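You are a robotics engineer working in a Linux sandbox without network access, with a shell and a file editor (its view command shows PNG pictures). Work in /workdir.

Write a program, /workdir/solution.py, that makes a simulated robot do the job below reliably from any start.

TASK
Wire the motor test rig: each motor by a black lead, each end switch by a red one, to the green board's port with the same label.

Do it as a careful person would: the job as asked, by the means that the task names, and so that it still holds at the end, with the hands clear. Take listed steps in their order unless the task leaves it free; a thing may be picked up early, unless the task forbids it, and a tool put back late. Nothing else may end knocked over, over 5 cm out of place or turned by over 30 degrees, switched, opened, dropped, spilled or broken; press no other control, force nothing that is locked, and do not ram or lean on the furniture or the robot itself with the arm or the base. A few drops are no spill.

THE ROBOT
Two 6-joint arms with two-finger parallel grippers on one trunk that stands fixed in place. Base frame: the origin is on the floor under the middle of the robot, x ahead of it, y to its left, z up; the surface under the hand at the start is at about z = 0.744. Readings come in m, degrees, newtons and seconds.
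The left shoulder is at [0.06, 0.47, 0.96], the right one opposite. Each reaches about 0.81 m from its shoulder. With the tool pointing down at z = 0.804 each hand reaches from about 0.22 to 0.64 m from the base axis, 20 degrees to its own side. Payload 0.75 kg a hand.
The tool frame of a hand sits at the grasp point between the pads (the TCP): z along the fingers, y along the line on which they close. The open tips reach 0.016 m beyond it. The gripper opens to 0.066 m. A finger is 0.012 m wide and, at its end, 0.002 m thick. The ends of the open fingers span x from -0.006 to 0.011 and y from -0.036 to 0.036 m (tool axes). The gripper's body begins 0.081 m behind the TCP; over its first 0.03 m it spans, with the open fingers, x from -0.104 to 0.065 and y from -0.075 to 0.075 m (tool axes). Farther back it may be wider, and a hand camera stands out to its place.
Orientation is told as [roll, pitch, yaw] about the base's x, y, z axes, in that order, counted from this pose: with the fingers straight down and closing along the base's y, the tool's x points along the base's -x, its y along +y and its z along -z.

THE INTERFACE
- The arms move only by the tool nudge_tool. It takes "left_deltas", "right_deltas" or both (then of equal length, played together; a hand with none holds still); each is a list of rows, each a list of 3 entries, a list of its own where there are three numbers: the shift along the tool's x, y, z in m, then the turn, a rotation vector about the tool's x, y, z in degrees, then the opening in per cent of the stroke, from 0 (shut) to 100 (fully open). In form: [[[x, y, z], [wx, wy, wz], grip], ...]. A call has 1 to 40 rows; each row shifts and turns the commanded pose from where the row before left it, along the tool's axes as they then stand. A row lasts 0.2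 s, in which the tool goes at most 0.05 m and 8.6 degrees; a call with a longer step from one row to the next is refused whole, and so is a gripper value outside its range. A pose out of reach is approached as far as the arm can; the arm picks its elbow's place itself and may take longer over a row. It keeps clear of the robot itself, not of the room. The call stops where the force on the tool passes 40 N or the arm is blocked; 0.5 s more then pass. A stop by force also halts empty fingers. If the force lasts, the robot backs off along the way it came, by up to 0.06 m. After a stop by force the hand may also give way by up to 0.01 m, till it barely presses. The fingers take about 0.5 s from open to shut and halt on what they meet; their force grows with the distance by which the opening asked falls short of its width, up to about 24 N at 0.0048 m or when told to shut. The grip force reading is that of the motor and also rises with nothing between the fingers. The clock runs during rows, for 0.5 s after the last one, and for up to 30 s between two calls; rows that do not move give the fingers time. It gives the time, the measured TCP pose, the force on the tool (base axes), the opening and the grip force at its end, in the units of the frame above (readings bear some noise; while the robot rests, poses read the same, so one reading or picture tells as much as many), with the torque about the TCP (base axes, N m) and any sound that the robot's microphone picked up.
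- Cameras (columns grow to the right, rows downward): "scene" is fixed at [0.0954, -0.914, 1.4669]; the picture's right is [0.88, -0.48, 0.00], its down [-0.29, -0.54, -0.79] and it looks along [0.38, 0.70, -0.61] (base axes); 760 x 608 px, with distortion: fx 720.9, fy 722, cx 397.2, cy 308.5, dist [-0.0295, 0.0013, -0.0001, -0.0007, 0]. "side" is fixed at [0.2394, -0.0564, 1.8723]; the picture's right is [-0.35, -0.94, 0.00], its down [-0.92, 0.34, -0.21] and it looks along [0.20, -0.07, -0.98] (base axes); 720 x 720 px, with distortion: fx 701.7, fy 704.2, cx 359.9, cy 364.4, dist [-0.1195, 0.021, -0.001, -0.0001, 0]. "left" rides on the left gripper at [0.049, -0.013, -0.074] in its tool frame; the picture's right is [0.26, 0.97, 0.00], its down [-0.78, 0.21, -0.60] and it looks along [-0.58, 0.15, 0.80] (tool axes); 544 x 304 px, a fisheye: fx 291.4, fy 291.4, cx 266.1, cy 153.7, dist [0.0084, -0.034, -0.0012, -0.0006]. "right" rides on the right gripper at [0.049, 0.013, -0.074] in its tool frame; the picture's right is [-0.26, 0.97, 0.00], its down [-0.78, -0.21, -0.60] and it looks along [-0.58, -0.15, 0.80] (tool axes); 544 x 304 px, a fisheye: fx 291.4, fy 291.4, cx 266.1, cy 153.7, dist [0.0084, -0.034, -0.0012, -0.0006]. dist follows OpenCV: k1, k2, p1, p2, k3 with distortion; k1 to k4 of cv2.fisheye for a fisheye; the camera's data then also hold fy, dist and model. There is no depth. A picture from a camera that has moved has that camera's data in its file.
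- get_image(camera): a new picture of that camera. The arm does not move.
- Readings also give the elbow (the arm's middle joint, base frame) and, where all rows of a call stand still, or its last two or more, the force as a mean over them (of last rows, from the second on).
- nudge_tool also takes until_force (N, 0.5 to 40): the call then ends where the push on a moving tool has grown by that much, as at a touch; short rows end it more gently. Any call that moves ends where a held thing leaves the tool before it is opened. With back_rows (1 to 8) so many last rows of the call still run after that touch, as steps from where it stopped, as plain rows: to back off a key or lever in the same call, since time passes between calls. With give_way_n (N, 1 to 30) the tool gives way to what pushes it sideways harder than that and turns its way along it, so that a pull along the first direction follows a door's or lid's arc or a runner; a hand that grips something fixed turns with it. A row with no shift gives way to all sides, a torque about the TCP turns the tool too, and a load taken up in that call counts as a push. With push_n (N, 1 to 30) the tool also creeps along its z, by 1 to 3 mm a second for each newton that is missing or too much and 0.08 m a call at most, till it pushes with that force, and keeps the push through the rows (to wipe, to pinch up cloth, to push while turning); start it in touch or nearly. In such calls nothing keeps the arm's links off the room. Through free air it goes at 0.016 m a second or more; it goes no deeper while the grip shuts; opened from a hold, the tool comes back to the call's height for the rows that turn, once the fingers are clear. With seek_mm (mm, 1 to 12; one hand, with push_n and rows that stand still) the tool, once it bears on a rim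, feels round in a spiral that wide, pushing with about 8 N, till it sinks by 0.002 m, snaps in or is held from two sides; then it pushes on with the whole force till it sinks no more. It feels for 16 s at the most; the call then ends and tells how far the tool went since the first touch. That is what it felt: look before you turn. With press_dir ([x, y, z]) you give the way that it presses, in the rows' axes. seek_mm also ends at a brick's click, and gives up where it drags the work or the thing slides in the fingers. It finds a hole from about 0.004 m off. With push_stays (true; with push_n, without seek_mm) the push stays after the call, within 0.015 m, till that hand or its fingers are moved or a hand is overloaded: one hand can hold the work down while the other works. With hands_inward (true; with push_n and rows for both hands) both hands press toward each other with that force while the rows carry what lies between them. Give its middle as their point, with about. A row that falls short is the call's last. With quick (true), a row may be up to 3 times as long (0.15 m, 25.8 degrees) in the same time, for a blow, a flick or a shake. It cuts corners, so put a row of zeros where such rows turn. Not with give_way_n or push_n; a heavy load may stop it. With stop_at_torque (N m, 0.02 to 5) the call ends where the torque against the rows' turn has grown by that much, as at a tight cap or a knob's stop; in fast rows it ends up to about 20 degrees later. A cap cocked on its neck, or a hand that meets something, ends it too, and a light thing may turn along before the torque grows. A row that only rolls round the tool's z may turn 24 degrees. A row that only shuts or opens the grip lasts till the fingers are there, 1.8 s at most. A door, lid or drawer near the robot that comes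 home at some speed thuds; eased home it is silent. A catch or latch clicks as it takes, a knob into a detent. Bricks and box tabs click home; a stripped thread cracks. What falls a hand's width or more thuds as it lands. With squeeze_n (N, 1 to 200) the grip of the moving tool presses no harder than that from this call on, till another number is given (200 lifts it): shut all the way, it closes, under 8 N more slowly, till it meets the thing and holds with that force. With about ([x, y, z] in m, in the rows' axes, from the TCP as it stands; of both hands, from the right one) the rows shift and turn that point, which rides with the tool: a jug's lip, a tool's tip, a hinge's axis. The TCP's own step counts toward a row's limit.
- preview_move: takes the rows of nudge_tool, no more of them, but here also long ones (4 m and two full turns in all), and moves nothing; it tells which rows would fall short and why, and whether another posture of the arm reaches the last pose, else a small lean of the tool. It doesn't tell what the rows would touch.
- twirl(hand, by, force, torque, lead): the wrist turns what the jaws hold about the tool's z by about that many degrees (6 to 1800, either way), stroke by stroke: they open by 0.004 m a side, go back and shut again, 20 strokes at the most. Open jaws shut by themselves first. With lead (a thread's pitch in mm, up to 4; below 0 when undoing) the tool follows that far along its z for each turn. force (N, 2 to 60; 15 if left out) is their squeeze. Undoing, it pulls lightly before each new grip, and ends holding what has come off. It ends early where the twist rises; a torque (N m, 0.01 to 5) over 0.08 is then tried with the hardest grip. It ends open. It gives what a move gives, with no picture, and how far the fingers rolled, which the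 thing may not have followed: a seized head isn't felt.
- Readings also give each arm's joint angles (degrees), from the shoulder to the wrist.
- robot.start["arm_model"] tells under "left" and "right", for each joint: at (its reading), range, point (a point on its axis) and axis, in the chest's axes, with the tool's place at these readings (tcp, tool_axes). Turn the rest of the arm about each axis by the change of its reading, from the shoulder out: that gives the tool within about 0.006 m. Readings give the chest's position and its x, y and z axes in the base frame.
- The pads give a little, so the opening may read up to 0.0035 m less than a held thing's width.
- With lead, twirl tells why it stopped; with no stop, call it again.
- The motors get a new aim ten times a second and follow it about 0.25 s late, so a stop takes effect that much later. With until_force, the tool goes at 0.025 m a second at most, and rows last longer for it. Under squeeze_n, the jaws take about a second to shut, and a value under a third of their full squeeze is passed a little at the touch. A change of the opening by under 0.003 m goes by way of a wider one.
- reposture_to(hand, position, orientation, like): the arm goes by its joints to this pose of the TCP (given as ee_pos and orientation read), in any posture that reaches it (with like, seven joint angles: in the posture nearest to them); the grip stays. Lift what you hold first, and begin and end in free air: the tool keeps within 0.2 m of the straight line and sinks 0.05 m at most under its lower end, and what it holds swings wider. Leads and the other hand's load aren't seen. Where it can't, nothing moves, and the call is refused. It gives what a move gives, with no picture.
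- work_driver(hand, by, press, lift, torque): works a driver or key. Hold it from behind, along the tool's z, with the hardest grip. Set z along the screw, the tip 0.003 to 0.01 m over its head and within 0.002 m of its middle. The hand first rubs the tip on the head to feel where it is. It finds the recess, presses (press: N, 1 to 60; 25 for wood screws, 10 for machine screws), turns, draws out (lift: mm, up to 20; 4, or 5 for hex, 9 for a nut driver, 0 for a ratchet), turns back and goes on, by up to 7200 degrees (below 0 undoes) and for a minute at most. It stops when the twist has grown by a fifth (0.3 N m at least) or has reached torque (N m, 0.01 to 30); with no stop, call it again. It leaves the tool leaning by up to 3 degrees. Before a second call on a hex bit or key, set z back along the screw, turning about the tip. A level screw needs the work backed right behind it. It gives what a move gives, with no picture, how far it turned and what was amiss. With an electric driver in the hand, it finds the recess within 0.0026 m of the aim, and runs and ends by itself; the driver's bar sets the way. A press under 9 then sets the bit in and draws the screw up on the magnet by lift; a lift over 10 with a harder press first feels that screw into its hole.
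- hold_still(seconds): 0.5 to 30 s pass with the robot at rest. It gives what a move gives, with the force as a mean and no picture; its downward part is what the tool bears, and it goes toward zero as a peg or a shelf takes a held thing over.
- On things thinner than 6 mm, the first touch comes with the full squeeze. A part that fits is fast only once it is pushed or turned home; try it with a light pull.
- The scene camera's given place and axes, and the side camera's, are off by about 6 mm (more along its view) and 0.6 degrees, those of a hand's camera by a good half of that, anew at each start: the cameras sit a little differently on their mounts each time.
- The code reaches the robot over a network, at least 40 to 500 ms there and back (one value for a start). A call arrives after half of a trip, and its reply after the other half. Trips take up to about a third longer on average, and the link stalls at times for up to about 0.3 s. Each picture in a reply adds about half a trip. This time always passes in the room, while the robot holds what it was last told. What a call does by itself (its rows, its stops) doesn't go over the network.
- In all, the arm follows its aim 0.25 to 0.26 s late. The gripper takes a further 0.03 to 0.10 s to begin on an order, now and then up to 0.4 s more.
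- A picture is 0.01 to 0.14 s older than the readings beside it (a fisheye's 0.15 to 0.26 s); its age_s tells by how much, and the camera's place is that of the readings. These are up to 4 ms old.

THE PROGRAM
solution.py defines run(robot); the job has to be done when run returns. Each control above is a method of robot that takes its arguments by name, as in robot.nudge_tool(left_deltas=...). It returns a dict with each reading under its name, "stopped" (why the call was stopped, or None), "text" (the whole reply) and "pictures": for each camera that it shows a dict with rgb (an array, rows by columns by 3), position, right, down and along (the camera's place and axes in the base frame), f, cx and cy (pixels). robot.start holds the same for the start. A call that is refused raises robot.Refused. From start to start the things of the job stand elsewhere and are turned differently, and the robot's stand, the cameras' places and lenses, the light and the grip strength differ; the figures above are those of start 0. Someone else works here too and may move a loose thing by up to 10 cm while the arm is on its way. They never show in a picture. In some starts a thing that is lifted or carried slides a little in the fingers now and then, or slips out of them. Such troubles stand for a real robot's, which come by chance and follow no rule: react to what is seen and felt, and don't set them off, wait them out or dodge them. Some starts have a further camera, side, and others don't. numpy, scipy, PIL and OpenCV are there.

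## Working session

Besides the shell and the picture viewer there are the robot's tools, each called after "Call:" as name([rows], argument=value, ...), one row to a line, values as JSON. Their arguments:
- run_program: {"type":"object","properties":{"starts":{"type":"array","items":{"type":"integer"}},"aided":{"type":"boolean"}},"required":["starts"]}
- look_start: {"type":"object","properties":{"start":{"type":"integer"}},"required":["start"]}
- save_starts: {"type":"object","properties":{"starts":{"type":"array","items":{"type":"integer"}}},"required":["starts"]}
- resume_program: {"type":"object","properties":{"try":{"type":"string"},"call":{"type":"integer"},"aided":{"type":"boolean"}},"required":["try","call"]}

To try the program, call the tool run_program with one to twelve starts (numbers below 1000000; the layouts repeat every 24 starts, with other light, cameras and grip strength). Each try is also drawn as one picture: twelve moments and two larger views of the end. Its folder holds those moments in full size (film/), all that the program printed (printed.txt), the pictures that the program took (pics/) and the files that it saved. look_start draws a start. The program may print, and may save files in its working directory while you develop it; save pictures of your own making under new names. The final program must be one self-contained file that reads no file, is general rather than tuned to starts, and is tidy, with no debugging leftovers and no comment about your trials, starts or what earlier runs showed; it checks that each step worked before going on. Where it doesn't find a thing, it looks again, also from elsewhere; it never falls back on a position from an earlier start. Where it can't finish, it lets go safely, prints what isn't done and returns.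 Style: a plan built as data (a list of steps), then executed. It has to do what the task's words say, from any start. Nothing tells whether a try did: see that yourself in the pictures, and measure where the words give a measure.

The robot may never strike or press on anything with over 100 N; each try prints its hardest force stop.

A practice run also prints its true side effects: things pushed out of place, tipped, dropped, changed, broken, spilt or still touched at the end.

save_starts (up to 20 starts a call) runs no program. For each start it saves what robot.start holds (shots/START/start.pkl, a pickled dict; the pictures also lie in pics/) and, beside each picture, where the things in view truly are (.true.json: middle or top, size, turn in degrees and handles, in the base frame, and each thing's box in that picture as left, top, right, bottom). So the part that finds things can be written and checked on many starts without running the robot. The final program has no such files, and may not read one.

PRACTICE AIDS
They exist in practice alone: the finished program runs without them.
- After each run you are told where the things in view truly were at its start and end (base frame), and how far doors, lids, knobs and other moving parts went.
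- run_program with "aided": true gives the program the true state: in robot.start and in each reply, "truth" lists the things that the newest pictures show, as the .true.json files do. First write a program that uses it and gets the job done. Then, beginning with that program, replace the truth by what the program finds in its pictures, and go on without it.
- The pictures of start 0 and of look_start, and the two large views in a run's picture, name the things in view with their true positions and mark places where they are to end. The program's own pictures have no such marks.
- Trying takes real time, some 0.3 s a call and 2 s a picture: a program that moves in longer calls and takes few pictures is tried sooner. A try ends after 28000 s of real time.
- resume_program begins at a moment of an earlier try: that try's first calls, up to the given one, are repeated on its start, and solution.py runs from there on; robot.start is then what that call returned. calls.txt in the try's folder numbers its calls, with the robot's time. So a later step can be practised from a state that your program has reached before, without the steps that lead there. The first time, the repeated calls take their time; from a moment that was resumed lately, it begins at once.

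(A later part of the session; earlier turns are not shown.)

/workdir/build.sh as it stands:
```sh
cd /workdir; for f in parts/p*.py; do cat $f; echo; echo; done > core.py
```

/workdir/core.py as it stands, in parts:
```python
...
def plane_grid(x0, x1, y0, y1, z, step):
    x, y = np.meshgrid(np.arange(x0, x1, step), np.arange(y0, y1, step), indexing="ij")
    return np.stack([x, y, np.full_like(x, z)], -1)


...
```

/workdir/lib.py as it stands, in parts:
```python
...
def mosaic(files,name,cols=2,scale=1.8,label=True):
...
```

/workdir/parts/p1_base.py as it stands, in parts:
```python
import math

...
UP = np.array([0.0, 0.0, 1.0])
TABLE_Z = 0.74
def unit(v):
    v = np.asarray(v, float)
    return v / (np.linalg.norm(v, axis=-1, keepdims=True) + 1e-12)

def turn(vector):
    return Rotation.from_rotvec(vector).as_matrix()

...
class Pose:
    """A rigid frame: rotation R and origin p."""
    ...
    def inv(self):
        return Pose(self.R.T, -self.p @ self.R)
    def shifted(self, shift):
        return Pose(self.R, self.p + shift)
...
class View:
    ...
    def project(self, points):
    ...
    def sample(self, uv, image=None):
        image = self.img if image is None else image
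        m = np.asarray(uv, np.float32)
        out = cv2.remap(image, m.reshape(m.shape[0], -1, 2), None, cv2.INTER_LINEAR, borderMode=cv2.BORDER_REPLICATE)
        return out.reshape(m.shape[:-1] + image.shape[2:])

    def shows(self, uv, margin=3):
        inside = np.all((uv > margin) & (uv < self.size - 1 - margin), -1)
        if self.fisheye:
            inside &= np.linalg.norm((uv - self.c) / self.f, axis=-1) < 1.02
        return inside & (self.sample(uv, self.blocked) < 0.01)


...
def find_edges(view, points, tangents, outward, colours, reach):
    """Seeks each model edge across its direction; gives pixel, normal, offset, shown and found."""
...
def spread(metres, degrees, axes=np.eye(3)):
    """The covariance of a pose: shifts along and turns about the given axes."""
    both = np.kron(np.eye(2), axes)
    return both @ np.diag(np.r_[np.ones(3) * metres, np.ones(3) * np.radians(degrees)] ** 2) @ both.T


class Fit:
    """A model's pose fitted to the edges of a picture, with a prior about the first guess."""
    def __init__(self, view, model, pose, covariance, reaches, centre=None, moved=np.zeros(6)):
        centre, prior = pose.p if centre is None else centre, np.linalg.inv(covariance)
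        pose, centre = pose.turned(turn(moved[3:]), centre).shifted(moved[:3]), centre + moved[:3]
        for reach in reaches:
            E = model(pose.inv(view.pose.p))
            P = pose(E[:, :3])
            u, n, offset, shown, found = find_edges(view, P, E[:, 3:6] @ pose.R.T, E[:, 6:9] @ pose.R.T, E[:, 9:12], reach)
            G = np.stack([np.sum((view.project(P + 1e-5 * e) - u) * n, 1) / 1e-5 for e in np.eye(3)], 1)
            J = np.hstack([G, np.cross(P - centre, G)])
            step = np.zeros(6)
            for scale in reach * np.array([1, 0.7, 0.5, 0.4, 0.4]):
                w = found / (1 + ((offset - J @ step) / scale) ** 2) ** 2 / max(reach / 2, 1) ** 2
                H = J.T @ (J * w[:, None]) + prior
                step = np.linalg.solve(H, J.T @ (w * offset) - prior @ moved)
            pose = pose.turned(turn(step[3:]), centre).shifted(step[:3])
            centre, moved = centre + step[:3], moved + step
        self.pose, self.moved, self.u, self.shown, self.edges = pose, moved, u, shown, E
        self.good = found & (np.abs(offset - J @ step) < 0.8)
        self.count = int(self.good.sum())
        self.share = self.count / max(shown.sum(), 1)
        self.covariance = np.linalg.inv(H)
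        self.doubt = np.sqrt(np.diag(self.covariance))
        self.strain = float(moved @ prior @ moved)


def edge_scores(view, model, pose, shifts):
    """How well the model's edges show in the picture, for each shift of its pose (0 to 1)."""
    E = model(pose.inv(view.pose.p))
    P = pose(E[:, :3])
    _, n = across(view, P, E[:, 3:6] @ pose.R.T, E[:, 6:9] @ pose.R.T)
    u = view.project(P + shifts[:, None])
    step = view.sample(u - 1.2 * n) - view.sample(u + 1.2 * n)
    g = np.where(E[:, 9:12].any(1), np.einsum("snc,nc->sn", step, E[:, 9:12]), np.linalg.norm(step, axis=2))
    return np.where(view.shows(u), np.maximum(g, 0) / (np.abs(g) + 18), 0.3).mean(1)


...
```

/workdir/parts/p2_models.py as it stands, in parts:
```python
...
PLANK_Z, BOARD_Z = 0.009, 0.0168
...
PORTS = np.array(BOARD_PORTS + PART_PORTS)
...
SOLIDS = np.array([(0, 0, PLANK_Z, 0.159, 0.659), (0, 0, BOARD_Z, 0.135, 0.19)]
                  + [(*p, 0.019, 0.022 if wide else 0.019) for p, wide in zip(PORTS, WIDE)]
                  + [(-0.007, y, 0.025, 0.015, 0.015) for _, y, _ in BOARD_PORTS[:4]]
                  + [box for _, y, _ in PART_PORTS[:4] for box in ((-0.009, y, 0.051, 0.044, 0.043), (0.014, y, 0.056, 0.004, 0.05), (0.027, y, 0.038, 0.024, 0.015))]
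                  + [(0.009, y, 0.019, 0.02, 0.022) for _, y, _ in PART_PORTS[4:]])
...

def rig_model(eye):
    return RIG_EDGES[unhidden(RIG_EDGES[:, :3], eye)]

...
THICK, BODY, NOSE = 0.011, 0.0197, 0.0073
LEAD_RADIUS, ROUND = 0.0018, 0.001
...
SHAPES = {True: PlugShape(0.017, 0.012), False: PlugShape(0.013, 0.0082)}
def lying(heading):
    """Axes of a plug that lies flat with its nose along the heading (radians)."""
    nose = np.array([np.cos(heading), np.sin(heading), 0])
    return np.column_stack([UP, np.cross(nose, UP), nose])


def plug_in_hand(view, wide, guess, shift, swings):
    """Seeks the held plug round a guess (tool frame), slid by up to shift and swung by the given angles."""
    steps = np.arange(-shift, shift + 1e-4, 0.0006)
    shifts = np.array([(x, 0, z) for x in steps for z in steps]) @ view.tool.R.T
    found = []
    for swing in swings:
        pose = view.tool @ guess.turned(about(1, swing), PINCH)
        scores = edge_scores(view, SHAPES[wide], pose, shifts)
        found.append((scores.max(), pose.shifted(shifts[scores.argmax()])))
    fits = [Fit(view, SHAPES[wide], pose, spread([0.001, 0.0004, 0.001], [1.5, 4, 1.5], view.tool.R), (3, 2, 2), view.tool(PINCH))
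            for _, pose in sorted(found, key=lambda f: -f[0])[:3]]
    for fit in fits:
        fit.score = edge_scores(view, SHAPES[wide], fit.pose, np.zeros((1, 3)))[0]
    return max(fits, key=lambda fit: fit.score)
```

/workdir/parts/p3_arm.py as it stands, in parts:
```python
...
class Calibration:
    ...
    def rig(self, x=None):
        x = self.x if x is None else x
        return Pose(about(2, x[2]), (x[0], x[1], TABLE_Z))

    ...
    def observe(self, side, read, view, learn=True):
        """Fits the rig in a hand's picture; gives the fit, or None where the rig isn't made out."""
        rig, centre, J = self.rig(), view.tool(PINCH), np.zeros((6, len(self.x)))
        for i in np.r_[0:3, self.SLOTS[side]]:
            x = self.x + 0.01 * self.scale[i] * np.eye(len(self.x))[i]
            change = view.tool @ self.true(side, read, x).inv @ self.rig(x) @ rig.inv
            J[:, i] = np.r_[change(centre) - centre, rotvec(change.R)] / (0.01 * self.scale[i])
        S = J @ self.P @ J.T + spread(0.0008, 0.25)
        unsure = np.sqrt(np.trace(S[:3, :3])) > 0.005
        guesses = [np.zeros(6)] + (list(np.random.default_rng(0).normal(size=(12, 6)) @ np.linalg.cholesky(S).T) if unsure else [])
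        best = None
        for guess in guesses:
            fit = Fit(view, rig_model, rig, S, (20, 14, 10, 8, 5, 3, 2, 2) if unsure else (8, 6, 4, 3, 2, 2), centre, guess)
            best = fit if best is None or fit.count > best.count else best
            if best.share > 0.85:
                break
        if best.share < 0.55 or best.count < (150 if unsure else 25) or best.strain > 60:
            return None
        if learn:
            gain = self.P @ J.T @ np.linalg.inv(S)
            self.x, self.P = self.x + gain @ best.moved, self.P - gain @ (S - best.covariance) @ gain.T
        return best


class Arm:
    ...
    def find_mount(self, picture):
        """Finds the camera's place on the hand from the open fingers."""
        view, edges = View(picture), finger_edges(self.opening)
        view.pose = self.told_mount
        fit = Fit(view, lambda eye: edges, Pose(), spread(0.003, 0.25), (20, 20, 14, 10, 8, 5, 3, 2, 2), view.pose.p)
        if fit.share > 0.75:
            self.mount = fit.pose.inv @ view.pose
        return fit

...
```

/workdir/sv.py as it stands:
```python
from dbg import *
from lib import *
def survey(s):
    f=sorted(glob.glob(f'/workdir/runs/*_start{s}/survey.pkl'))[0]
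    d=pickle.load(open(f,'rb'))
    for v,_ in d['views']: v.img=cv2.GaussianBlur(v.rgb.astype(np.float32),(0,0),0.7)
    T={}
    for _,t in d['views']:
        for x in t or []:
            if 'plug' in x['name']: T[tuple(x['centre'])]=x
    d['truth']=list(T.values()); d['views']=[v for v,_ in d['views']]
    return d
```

View /workdir/v/m.png

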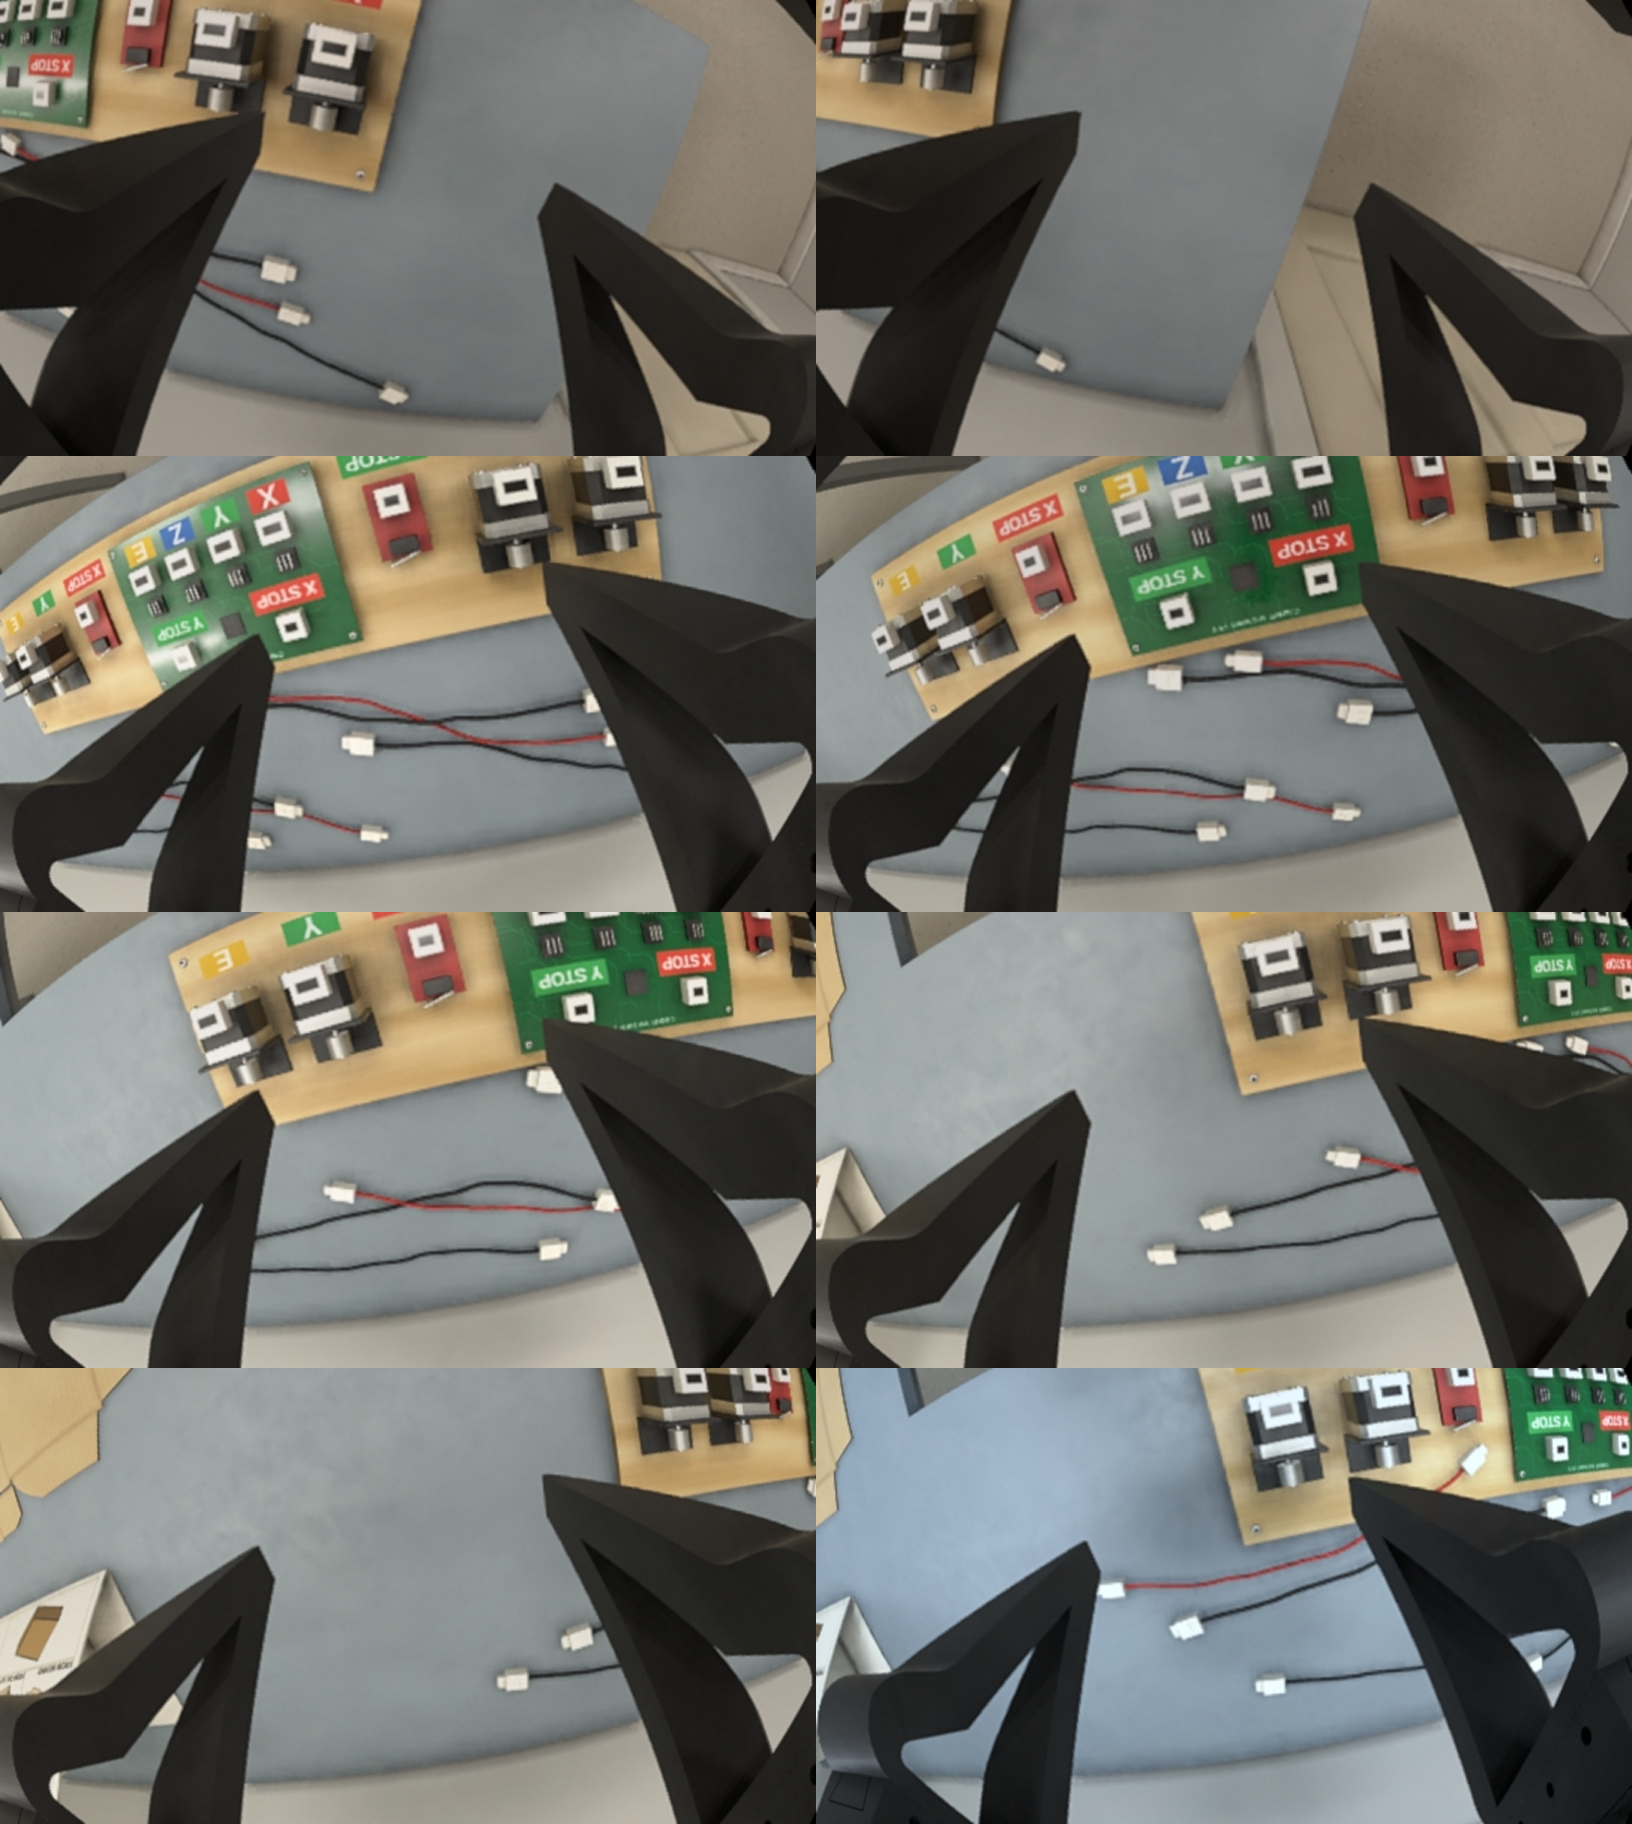

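```bash
cd /workdir && python - <<'EOF'
s=open('parts/p1_base.py').read()
old=s[s.index('class Fit:'):s.index('def edge_scores')]
new='''class Fit:
    """A model's pose fitted to the edges in some pictures, with a prior about the first guess."""
    def __init__(self, views, model, pose, covariance, reaches, centre=None, moved=np.zeros(6)):
        centre, prior = pose.p if centre is None else centre, np.linalg.inv(covariance)
        pose, centre = pose.turned(turn(moved[3:]), centre).shifted(moved[:3]), centre + moved[:3]
        for reach in reaches:
            u, J, offset, shown, found = map(np.concatenate, zip(*[self.measure(view, model, pose, centre, reach) for view in views]))
            step = np.zeros(6)
            for scale in reach * np.array([1, 0.7, 0.5, 0.4, 0.4]):
                w = found / (1 + ((offset - J @ step) / scale) ** 2) ** 2 / max(reach / 2, 1) ** 2
                H = J.T @ (J * w[:, None]) + prior
                step = np.linalg.solve(H, J.T @ (w * offset) - prior @ moved)
            pose = pose.turned(turn(step[3:]), centre).shifted(step[:3])
            centre, moved = centre + step[:3], moved + step
        self.pose, self.moved, self.u, self.shown = pose, moved, u, shown
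        self.good = found & (np.abs(offset - J @ step) < 0.8)
        self.count = int(self.good.sum())
        self.share = self.count / max(shown.sum(), 1)
        self.covariance = np.linalg.inv(H)
        self.strain = float(moved @ prior @ moved)
        self.score = float(np.mean([edge_scores(view, model, pose, np.zeros((1, 3))) for view in views]))

    @staticmethod
    def measure(view, model, pose, centre, reach):
        E = model(pose.inv(view.pose.p))
        P = pose(E[:, :3])
        u, n, offset, shown, found = find_edges(view, P, E[:, 3:6] @ pose.R.T, E[:, 6:9] @ pose.R.T, E[:, 9:12], reach)
        G = np.stack([np.sum((view.project(P + 1e-5 * e) - u) * n, 1) / 1e-5 for e in np.eye(3)], 1)
        return u, np.hstack([G, np.cross(P - centre, G)]), offset, shown, found


'''
s=s.replace(old,new); open('parts/p1_base.py','w').write(s)
s=open('parts/p2_models.py').read()
s=s.replace("Fit(view, SHAPES","Fit([view], SHAPES").replace('''    for fit in fits:
        fit.score = edge_scores(view, SHAPES[wide], fit.pose, np.zeros((1, 3)))[0]
''','')
s=s.replace('''def rig_model(eye):''','''def floor_height(points):
    """The height of the rig, or 0 for the table, under points in the rig's frame."""
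    inside = np.all(np.abs(points[..., None, :2] - SOLIDS[:, :2]) < SOLIDS[:, 3:] / 2, -1)
    return (inside * SOLIDS[:, 2]).max(-1)

def rig_model(eye):''')
open('parts/p2_models.py','w').write(s)
s=open('parts/p3_arm.py').read()
s=s.replace("Fit(view, rig_model","Fit([view], rig_model").replace("Fit(view, lambda","Fit([view], lambda")
open('parts/p3_arm.py','w').write(s)
EOF
cat > parts/p5_leads.py <<'EOF'
def find_wall(views, rig):
    """How far beyond the rig's middle the table ends at the wall."""
    grid = plane_grid(0.12, 0.5, -0.45, 0.45, 0, 0.002)[:, ::5]
    steps = []
    for view in views:
        u = view.project(rig(grid))
        colour = np.where(view.shows(u)[..., None], np.log(view.sample(u) + 10), np.nan)
        steps.append(colour[8:] - colour[:-8])
    steps = np.concatenate(steps, 1)
    seen = np.isfinite(steps[..., 0])
    size = np.array([np.linalg.norm(np.median(s[ok], 0)) if ok.sum() > 20 else 0 for s, ok in zip(steps, seen)])
    size = np.convolve(size, np.ones(5) / 5, "same")
    return float(grid[size.argmax() + 4, 0, 0])


def cover_rig(view, rig, filled):
    """Marks where the picture shows the rig's parts and the plugs that are in their ports."""
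    cover = np.zeros(view.blocked.shape, np.uint8)
    for x, y, z, a, b in list(SOLIDS[2:]) + [(*PORTS[i, :2], PORTS[i, 2] + BODY, 0.013, 0.019) for i in filled]:
        corners = [(x + i * a / 2, y + j * b / 2, h) for i in (-1, 1) for j in (-1, 1) for h in (PLANK_Z, z)]
        cv2.fillConvexPoly(cover, cv2.convexHull(np.round(view.project(rig(corners))).astype(np.int32)), 1)
    return cv2.dilate(cover, np.ones((3, 3))).astype(np.float32)


class Plug:
    """A loose plug; wide ones belong to the black leads."""
    def __init__(self, pose, wide, score):
        self.pose, self.wide, self.score, self.mate, self.lead = pose, wide, score, None, np.zeros((0, 3))
    @property
    def middle(self):
        return self.pose([0, 0, -BODY / 2])
    @property
    def root(self):
        return self.pose([0, 0, -BODY])


class Survey:
    """The loose plugs and their leads, as some pictures of the table show them."""
    STEP, LENGTH = 0.008, {True: 0.336, False: 0.306}

    def __init__(self, views, rig, wall, filled):
        self.views, self.rig, self.wall, self.plugs = views, rig, wall, []
        for view in views:
            view.cover = cover_rig(view, rig, filled)
            red, green = view.img[..., 0], view.img[..., 1]
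            around = cv2.morphologyEx(green, cv2.MORPH_CLOSE, cv2.getStructuringElement(cv2.MORPH_ELLIPSE, (11, 11)))
            dark, ruddy = (around - green) / (around + 20), np.clip(((red - green) / (red + green + 10) - 0.1) / 0.08, 0, 1)
            view.leads = {True: dark * (1 - ruddy), False: dark * ruddy}
        found = [self.plug_at(spot) for spot in self.white_spots()]
        for plug in sorted(filter(None, found), key=lambda plug: -plug.score):
            if plug.score > 0.4 and all(np.linalg.norm(plug.middle - other.middle) > 0.0125 for other in self.plugs):
                self.plugs.append(plug)

    def white_spots(self):
        grid = plane_grid(-0.14, self.wall - 0.005, -0.7, 0.7, 0.008, 0.002)
        grid[..., 2] += np.minimum(floor_height(grid), PLANK_Z)
        points, white = self.rig(grid), np.zeros(grid.shape[:2], np.float32)
        for view in self.views:
            u = view.project(points)
            shown = view.shows(u) & (np.linalg.norm(points - view.pose.p, axis=-1) < 0.6)
            if shown.any():
                light = view.sample(u).min(-1)
                ground = cv2.medianBlur(np.where(shown, light, np.median(light[shown])).astype(np.uint8), 35)
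                ratio = np.clip(light / (ground + 1.0) - 1, 0, 0.6) * shown * (view.sample(u, view.cover) < 0.5)
                white = np.maximum(white, cv2.GaussianBlur(ratio.astype(np.float32), (0, 0), 2.5))
        peaks = (white > 0.14) & (white == cv2.dilate(white, np.ones((7, 7))))
        return points[peaks]

    def lead_sign(self, points, wide, views=None):
        """From -1 where the pictures show no lead of that colour at the points to 1 where they do."""
        total, count = np.zeros(len(points)), np.zeros(len(points))
        for view in views or self.views:
            u = view.project(points)
            shown = view.shows(u)
            if shown.any():
                weight = shown * (view.sample(u, view.cover) < 0.5) / np.sum((points - view.pose.p) ** 2, 1) ** 2
                total += weight * np.clip(view.sample(u, view.leads[wide]) / 0.2 - 1, -1, 1)
                count += weight
        return total / (count + 1)

    def plug_at(self, spot):
        around = spot + 0.014 * np.array([(1, 0, 0), (-1, 0, 0), (0, 1, 0), (0, -1, 0), (0, 0, 0)])
        shares = [view.shows(view.project(around)).mean() - np.linalg.norm(spot - view.pose.p) for view in self.views]
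        views = [self.views[i] for i in np.argsort(shares)[::-1][:2] if shares[i] > max(shares) - 0.15]
        spot = np.r_[spot[:2], TABLE_Z + min(floor_height(self.rig.inv(spot)), BOARD_Z) + THICK / 2]
        shifts = plane_grid(-0.006, 0.0061, -0.006, 0.0061, 0, 0.0015).reshape(-1, 3)
        guesses = []
        for heading in np.radians(np.arange(0, 360, 20)):
            for wide in (True, False):
                R = lying(heading)
                pose = Pose(R, spot + 0.008 * R[:, 2])
                scores = np.mean([edge_scores(view, SHAPES[wide], pose, shifts) for view in views], 0)
                guesses.append((scores.max(), wide, pose.shifted(shifts[scores.argmax()])))
        plugs = []
        for _, wide, pose in sorted(guesses, key=lambda guess: -guess[0])[:8]:
            fit = Fit(views, SHAPES[wide], pose, spread([0.001, 0.002, 0.002], [10, 3, 3], pose.R), (3, 2, 2), pose([0, 0, -0.008]))
            stubs = [fit.pose([(-0.1 * s, bend * s, -BODY - s) for s in np.arange(0.004, 0.021, 0.002)]) for bend in np.arange(-0.3, 0.31, 0.1)]
            stub = self.lead_sign(np.vstack(stubs), wide).reshape(len(stubs), -1).mean(1).max()
            plugs.append(Plug(fit.pose, wide, fit.score + 0.08 * stub))
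        return max(plugs, key=lambda plug: plug.score)

    def trace(self, plug, port=None):
        """Follows a plug's lead over its length, towards a port if one is given; gives ways and their scores."""
        length = self.LENGTH[plug.wide] - (self.STEP if port is None else 0.045)
        count = int(round(length / self.STEP))
        step, to_rig = length / count, self.rig.inv
        ways, heads, scores = to_rig(plug.root)[None, None], -(to_rig.R @ plug.pose.R[:, 2])[None], np.zeros(1)
        bends = np.array([(a, b) for a in (-0.36, -0.2, -0.08, 0, 0.08, 0.2, 0.36) for b in (-0.25, 0, 0.25)])
        for left in step * np.arange(count)[::-1]:
            sides = unit(np.cross(heads, UP) + 1e-6)
            turned = unit(heads[:, None] + bends[:, :1] * sides[:, None] + bends[:, 1:] * np.cross(sides, heads)[:, None]).reshape(-1, 3)
            parent = np.repeat(np.arange(len(heads)), len(bends))
            last = ways[parent, -1]
            points = last + step * turned
            floor = np.minimum(floor_height(points), np.minimum(last[:, 2] + 0.002, BOARD_Z)) + LEAD_RADIUS
            points[:, 2] = np.maximum(points[:, 2], floor)
            turned = unit(points - last)
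            sign = self.lead_sign(self.rig(np.vstack([points, (points + last) / 2])), plug.wide).reshape(2, -1).mean(0)
            aloft = np.minimum((points[:, 2] - floor) / 0.015, 1) * (0.5 if port is None or left > 0.22 else 0.05)
            gained = scores[parent] + sign - aloft - 5 * np.sum((turned - heads[parent]) ** 2, 1)
            rank = gained.copy()
            if port is not None:
                rank -= np.maximum(np.linalg.norm(points - PORTS[port] - (BODY + 0.035) * UP, axis=1) - 0.9 * left - 0.015, 0) / 0.003
            order = np.argsort(-rank)
            _, first = np.unique(np.round(points[order] / [0.002, 0.002, 0.004]) @ [1, 1e3, 1e6], return_index=True)
            keep = order[np.sort(first)[:250]]
            ways, heads, scores = np.concatenate([ways[parent[keep]], points[keep, None]], 1), turned[keep], gained[keep]
        return self.rig(ways), heads @ self.rig.R.T, rank[keep]

    def pair(self, wide, port=None):
        """Pairs the plugs of one kind by their leads. With a port, gives the plugs in the order
        in which they are likely to hang on it, each with its score."""
        plugs = [plug for plug in self.plugs if plug.wide == wide]
        links, alone, ways = np.full((len(plugs),) * 2, -99.0), np.zeros(len(plugs)), {}
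        for i, plug in enumerate(plugs):
            lines, heads, scores = self.trace(plug)
            alone[i], plug.lead = scores.max() / 2 - 6, lines[scores.argmax()]
            for j, other in enumerate(plugs):
                miss = other.pose.inv(lines[:, -1]) + [0, 0, BODY + self.STEP]
                closed = scores - np.linalg.norm(miss / [0.004, 0.002, 0.003], axis=1) - 10 * (1 - heads @ other.pose.R[:, 2])
                links[i, j], ways[i, j] = closed.max(), lines[closed.argmax()]
        both = 0.75 * np.maximum(links, links.T) + 0.25 * np.minimum(links, links.T)

        def match(rest):
            if not rest:
                return 0.0, []
            i, options = rest[0], []
            for j in rest:
                score, pairs = match([k for k in rest if k not in (i, j)])
                options.append((score + alone[i], pairs) if i == j else (score + both[i, j], pairs + [(i, j)]))
            return max(options)

        everyone, ranked = list(range(len(plugs))), []
        if port is not None:
            for i, plug in enumerate(plugs):
                lines, _, scores = self.trace(plug, port)
                ranked.append((scores.max() / 2 + match([k for k in everyone if k != i])[0], i, lines[scores.argmax()]))
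            ranked.sort(key=lambda entry: -entry[0])
            for _, i, line in ranked[:1]:
                plugs[i].lead = line
                everyone.remove(i)
        for pair in match(everyone)[1]:
            for i, j in (pair, pair[::-1]):
                plugs[i].mate, plugs[i].lead = plugs[j], ways[i, j] if links[i, j] >= links[j, i] else ways[j, i][::-1]
        self.links = both
        return [(score, plugs[i]) for score, i, _ in ranked]
EOF
sh build.sh
cat >> sv.py <<'EOF'
def ortho(S,step=0.001,x0=-0.1,x1=0.36,y0=-0.6,y1=0.6):
    g=plane_grid(x0,x1,y0,y1,0.004,step); P=S.rig(g); im=np.zeros(g.shape,np.float32); best=np.full(g.shape[:2],9.)
    for v in S.views:
        u=v.project(P); d=np.where(v.shows(u),np.linalg.norm(P-v.pose.p,axis=-1),9); m=d<best; im[m]=v.sample(u,v.rgb.astype(np.float32))[m]; best=np.minimum(best,d)
    im=np.ascontiguousarray(im[::-1,::-1].astype(np.uint8))
    def px(Q):
        q=S.rig.inv(Q); return np.round(np.stack([(y1-q[...,1])/step,(x1-q[...,0])/step],-1)).astype(np.int32)
    for k,p in enumerate(S.plugs):
        c=(0,255,255) if p.wide else (255,255,0)
        cv2.line(im,tuple(px(p.middle)),tuple(px(p.pose([0,0,0.02]))),(0,0,255),1); cv2.putText(im,f'{k} {p.score:.2f}',tuple(px(p.middle)+[-20,-12]),0,0.4,c,1)
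        for q in p.lead: cv2.circle(im,tuple(px(q)),1,tuple(int(x) for x in np.random.default_rng(min(k,S.plugs.index(p.mate)) if p.mate in S.plugs else k+50).integers(80,255,3)),-1)
    w=int((x1-S.wall)/step); im[w,::4]=(255,0,255)
    return im
EOF
cat > t2.py <<'EOF'
from sv import *
import sys
ims=[]
for s in map(int,sys.argv[1:]):
    d=survey(s); rig=d['cal'].rig(); t=time.time(); wall=find_wall(d['views'],rig); S=Survey(d['views'],rig,wall,[]); t1=time.time(); S.pair(False); S.pair(True); t2=time.time()
    err=[]
    for T in d['truth']:
        p=min(S.plugs,key=lambda p:np.linalg.norm(p.pose([0,0,-0.0062])-T['centre'])); n=p.pose.R[:,2]
        err.append(np.r_[(p.pose([0,0,-0.0062])-T['centre'])*1000,(np.degrees(np.arctan2(n[1],n[0]))-T['yaw'])%180-90,p.wide!=('motor' in T['name'])])
    err=np.array(err)
    print(s,f'wall {wall:.3f} n={len(S.plugs)} wide={sum(p.wide for p in S.plugs)} mated={sum(p.mate is not None for p in S.plugs)} minscore {min(p.score for p in S.plugs):.2f}',np.abs(err).max(0),f'{t1-t:.1f}s {t2-t1:.1f}s',np.sort(S.links[np.triu_indices(len(S.links),1)])[::-1][:6])
    ims.append(ortho(S))
mosaic(ims[:4],'m',cols=1,scale=1.0)
EOF
python t2.py 0 1 2 6
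```

```text
Still running in the background as job /tmp/bash_jobs.1000/05a9799c601e (pid 1281).
```

```bash
cat /tmp/bash_jobs.1000/05a9799c601e/stdout /tmp/bash_jobs.1000/05a9799c601e/stderr; top -bn1 | head -12
```

```text
top - 17:09:06 up 23 min,  0 users,  load average: 1.01, 0.90, 0.53
Tasks: 74 total, 2 running, 72 sleep, 0 d-sleep, 0 stopped, 0 zombie
%Cpu(s): 51.2 us,  0.0 sy,  0.0 ni, 48.8 id,  0.0 wa,  0.0 hi,  0.0 si,  0.0 st 
MiB Mem :   3987.3 total,   3671.1 free,    388.9 used,    102.6 buff/cache     
MiB Swap:      0.0 total,      0.0 free,      0.0 used.   3598.3 avail Mem 

  PID USER      PR  NI    VIRT    RES    SHR S  %CPU  %MEM     TIME+ COMMAND
 1293 agent     20   0  595616 137036  47676 R  98.2   3.4   9:46.28 python3.13
    1 root      10 -10   67644  13216  10048 S   0.0   0.3   0:08.06 process_a+
    2 root      20   0       0      0      0 S   0.0   0.0   0:00.00 kthreadd
    3 root      20   0       0      0      0 S   0.0   0.0   0:00.00 pool_work+
    4 root       0 -20       0      0      0 I   0.0   0.0   0:00.00 kworker/R+
```

```bash
kill -- -$(cat /tmp/bash_jobs.1000/05a9799c601e/pid); cd /workdir && cat > t3.py <<'EOF'
from sv import *
import sys
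ims=[]
for s in map(int,sys.argv[1:]):
    d=survey(s); rig=d['cal'].rig(); t=time.time(); wall=find_wall(d['views'],rig); S=Survey(d['views'],rig,wall,[]); t1=time.time()
    print(s,wall,len(S.white_spots()),len(S.plugs),t1-t,np.array([p.score*100 for p in S.plugs]),flush=True)
    ims.append(ortho(S))
mosaic(ims[:4],'m',cols=1,scale=1.0)
EOF
timeout 300 python t3.py 1 6
```

```text
1 0.3320000000000002 48 29 46.074830532073975 [88.8 87.1 86.3 86.1 86.  85.9 84.4 84.2 84.2 82.8 81.9 80.6 66.3 58.9 58.  57.8 56.5 53.9 52.5 52.  51.2 51.1 49.7 49.4 47.6 45.5 41.6 41.  40.8]
6 0.3340000000000002 58 34 54.8972327709198 [89.5 88.7 87.8 87.3 87.3 87.  86.1 85.3 85.2 84.4 83.4 78.6 67.6 64.3 62.2 59.3 59.2 58.4 57.7 56.7 55.7 53.  52.3 51.8 48.9 48.5 45.7 45.1 44.9 43.5 42.8 42.  40.7 40.1]
```

View /workdir/v/m.png

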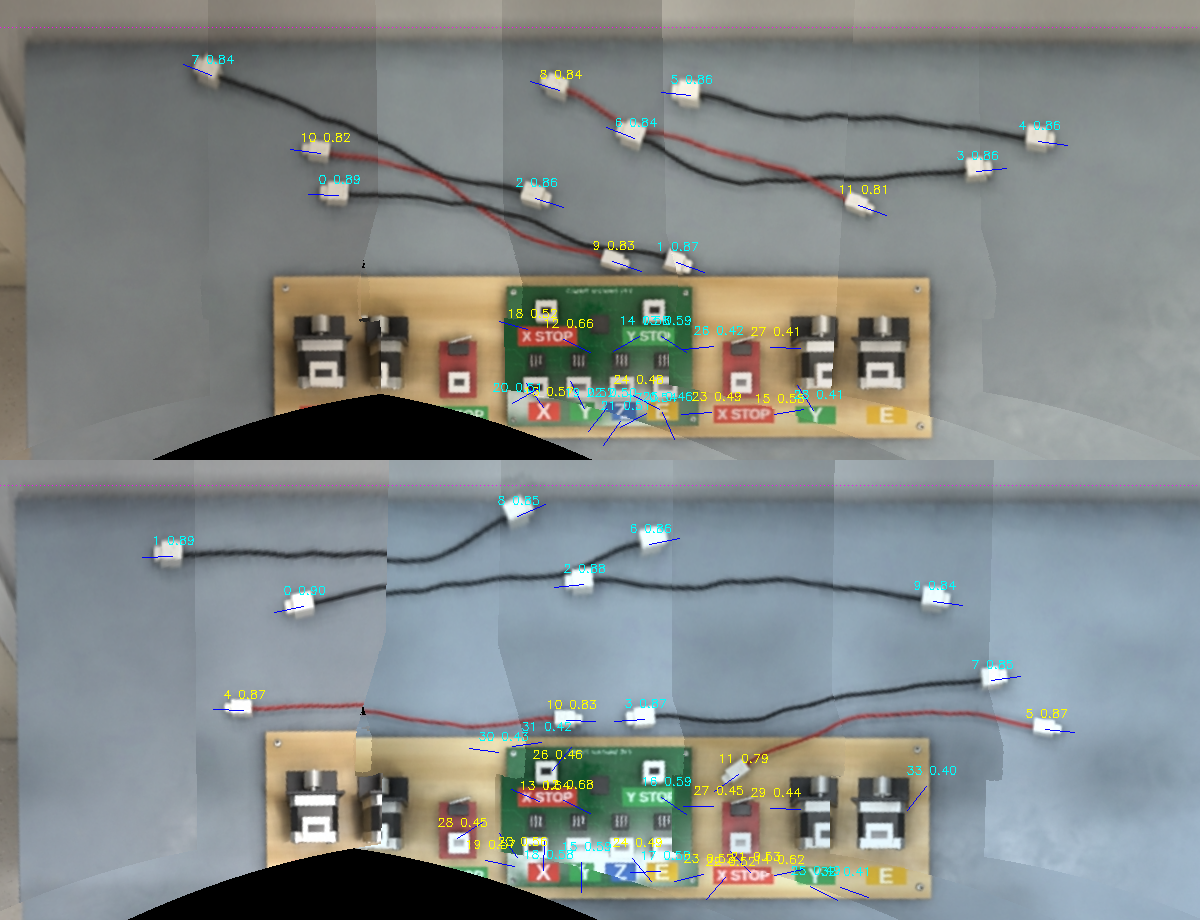

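```bash
cd /workdir && python - <<'EOF'
s=open('parts/p5_leads.py').read()
s=s.replace('''        steps.append(colour[8:] - colour[:-8])''','''        hue = colour - colour.mean(-1, keepdims=True)
        steps.append(hue[6:] - hue[:-6])''').replace("size.argmax() + 4","size.argmax() + 3")
s=s.replace('''                white = np.maximum(white, cv2.GaussianBlur(ratio.astype(np.float32), (0, 0), 2.5))
        peaks = (white > 0.14) & (white == cv2.dilate(white, np.ones((7, 7))))
        return points[peaks]''','''                solid = cv2.morphologyEx(ratio.astype(np.float32), cv2.MORPH_OPEN, cv2.getStructuringElement(cv2.MORPH_ELLIPSE, (5, 5)))
                white = np.maximum(white, cv2.GaussianBlur(solid, (0, 0), 2.5))
        peaks = (white > 0.13) & (white == cv2.dilate(white, np.ones((7, 7))))
        return points[peaks][np.argsort(-white[peaks] * np.where(grid[peaks][:, 0] < 0.02, 0.5, 1))[:24]]''')
s=s.replace("key=lambda guess: -guess[0])[:8]","key=lambda guess: -guess[0])[:6]").replace("plug.score > 0.4","plug.score > 0.6")
s=s.replace("alone[i], plug.lead = scores.max() / 2 - 6,","alone[i], plug.lead = max(scores.max() / 2 - 6, 0),")
s=s.replace('''        def match(rest):''','''        @functools.cache
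        def match(rest):''').replace("match([k for k in rest if k not in (i, j)])","match(tuple(k for k in rest if k not in (i, j)))").replace("match([k for k in everyone if k != i])","match(tuple(k for k in everyone if k != i))").replace("match(everyone)","match(tuple(everyone))")
open('parts/p5_leads.py','w').write(s)
s=open('parts/p1_base.py').read(); s=s.replace("import math","import functools\nimport math"); open('parts/p1_base.py','w').write(s)
EOF
sh build.sh; sed -i 's/,np.sort(S.links/,len(S.white_spots()),np.sort(S.links/; s/\[:6\])$/[:6],flush=True)/' t2.py; timeout 500 python t2.py 0 1 2 6
```

```text
0 wall 0.322 n=13 wide=8 mated=12 minscore 0.70 [3.6 4.3 1.1 2.5 0. ] 24.3s 17.2s 24 [37.5 36.9 36.9 34.2  2.3  0.4]
1 wall 0.322 n=13 wide=8 mated=12 minscore 0.66 [9.6 9.1 1.7 2.1 0. ] 23.5s 17.2s 24 [36.9 36.2 34.9 32.7 10.6  4.9]
2 wall 0.320 n=14 wide=9 mated=12 minscore 0.61 [3.3 4.1 1.3 1.8 0. ] 23.7s 17.8s 24 [37.  36.9 36.7 36.6  6.8  5.7]
6 wall 0.322 n=14 wide=8 mated=12 minscore 0.64 [7.2 3.4 1.2 3.  0. ] 24.1s 17.5s 24 [ 37.6  37.2  28.   27.1 -10.9 -15.6]
```

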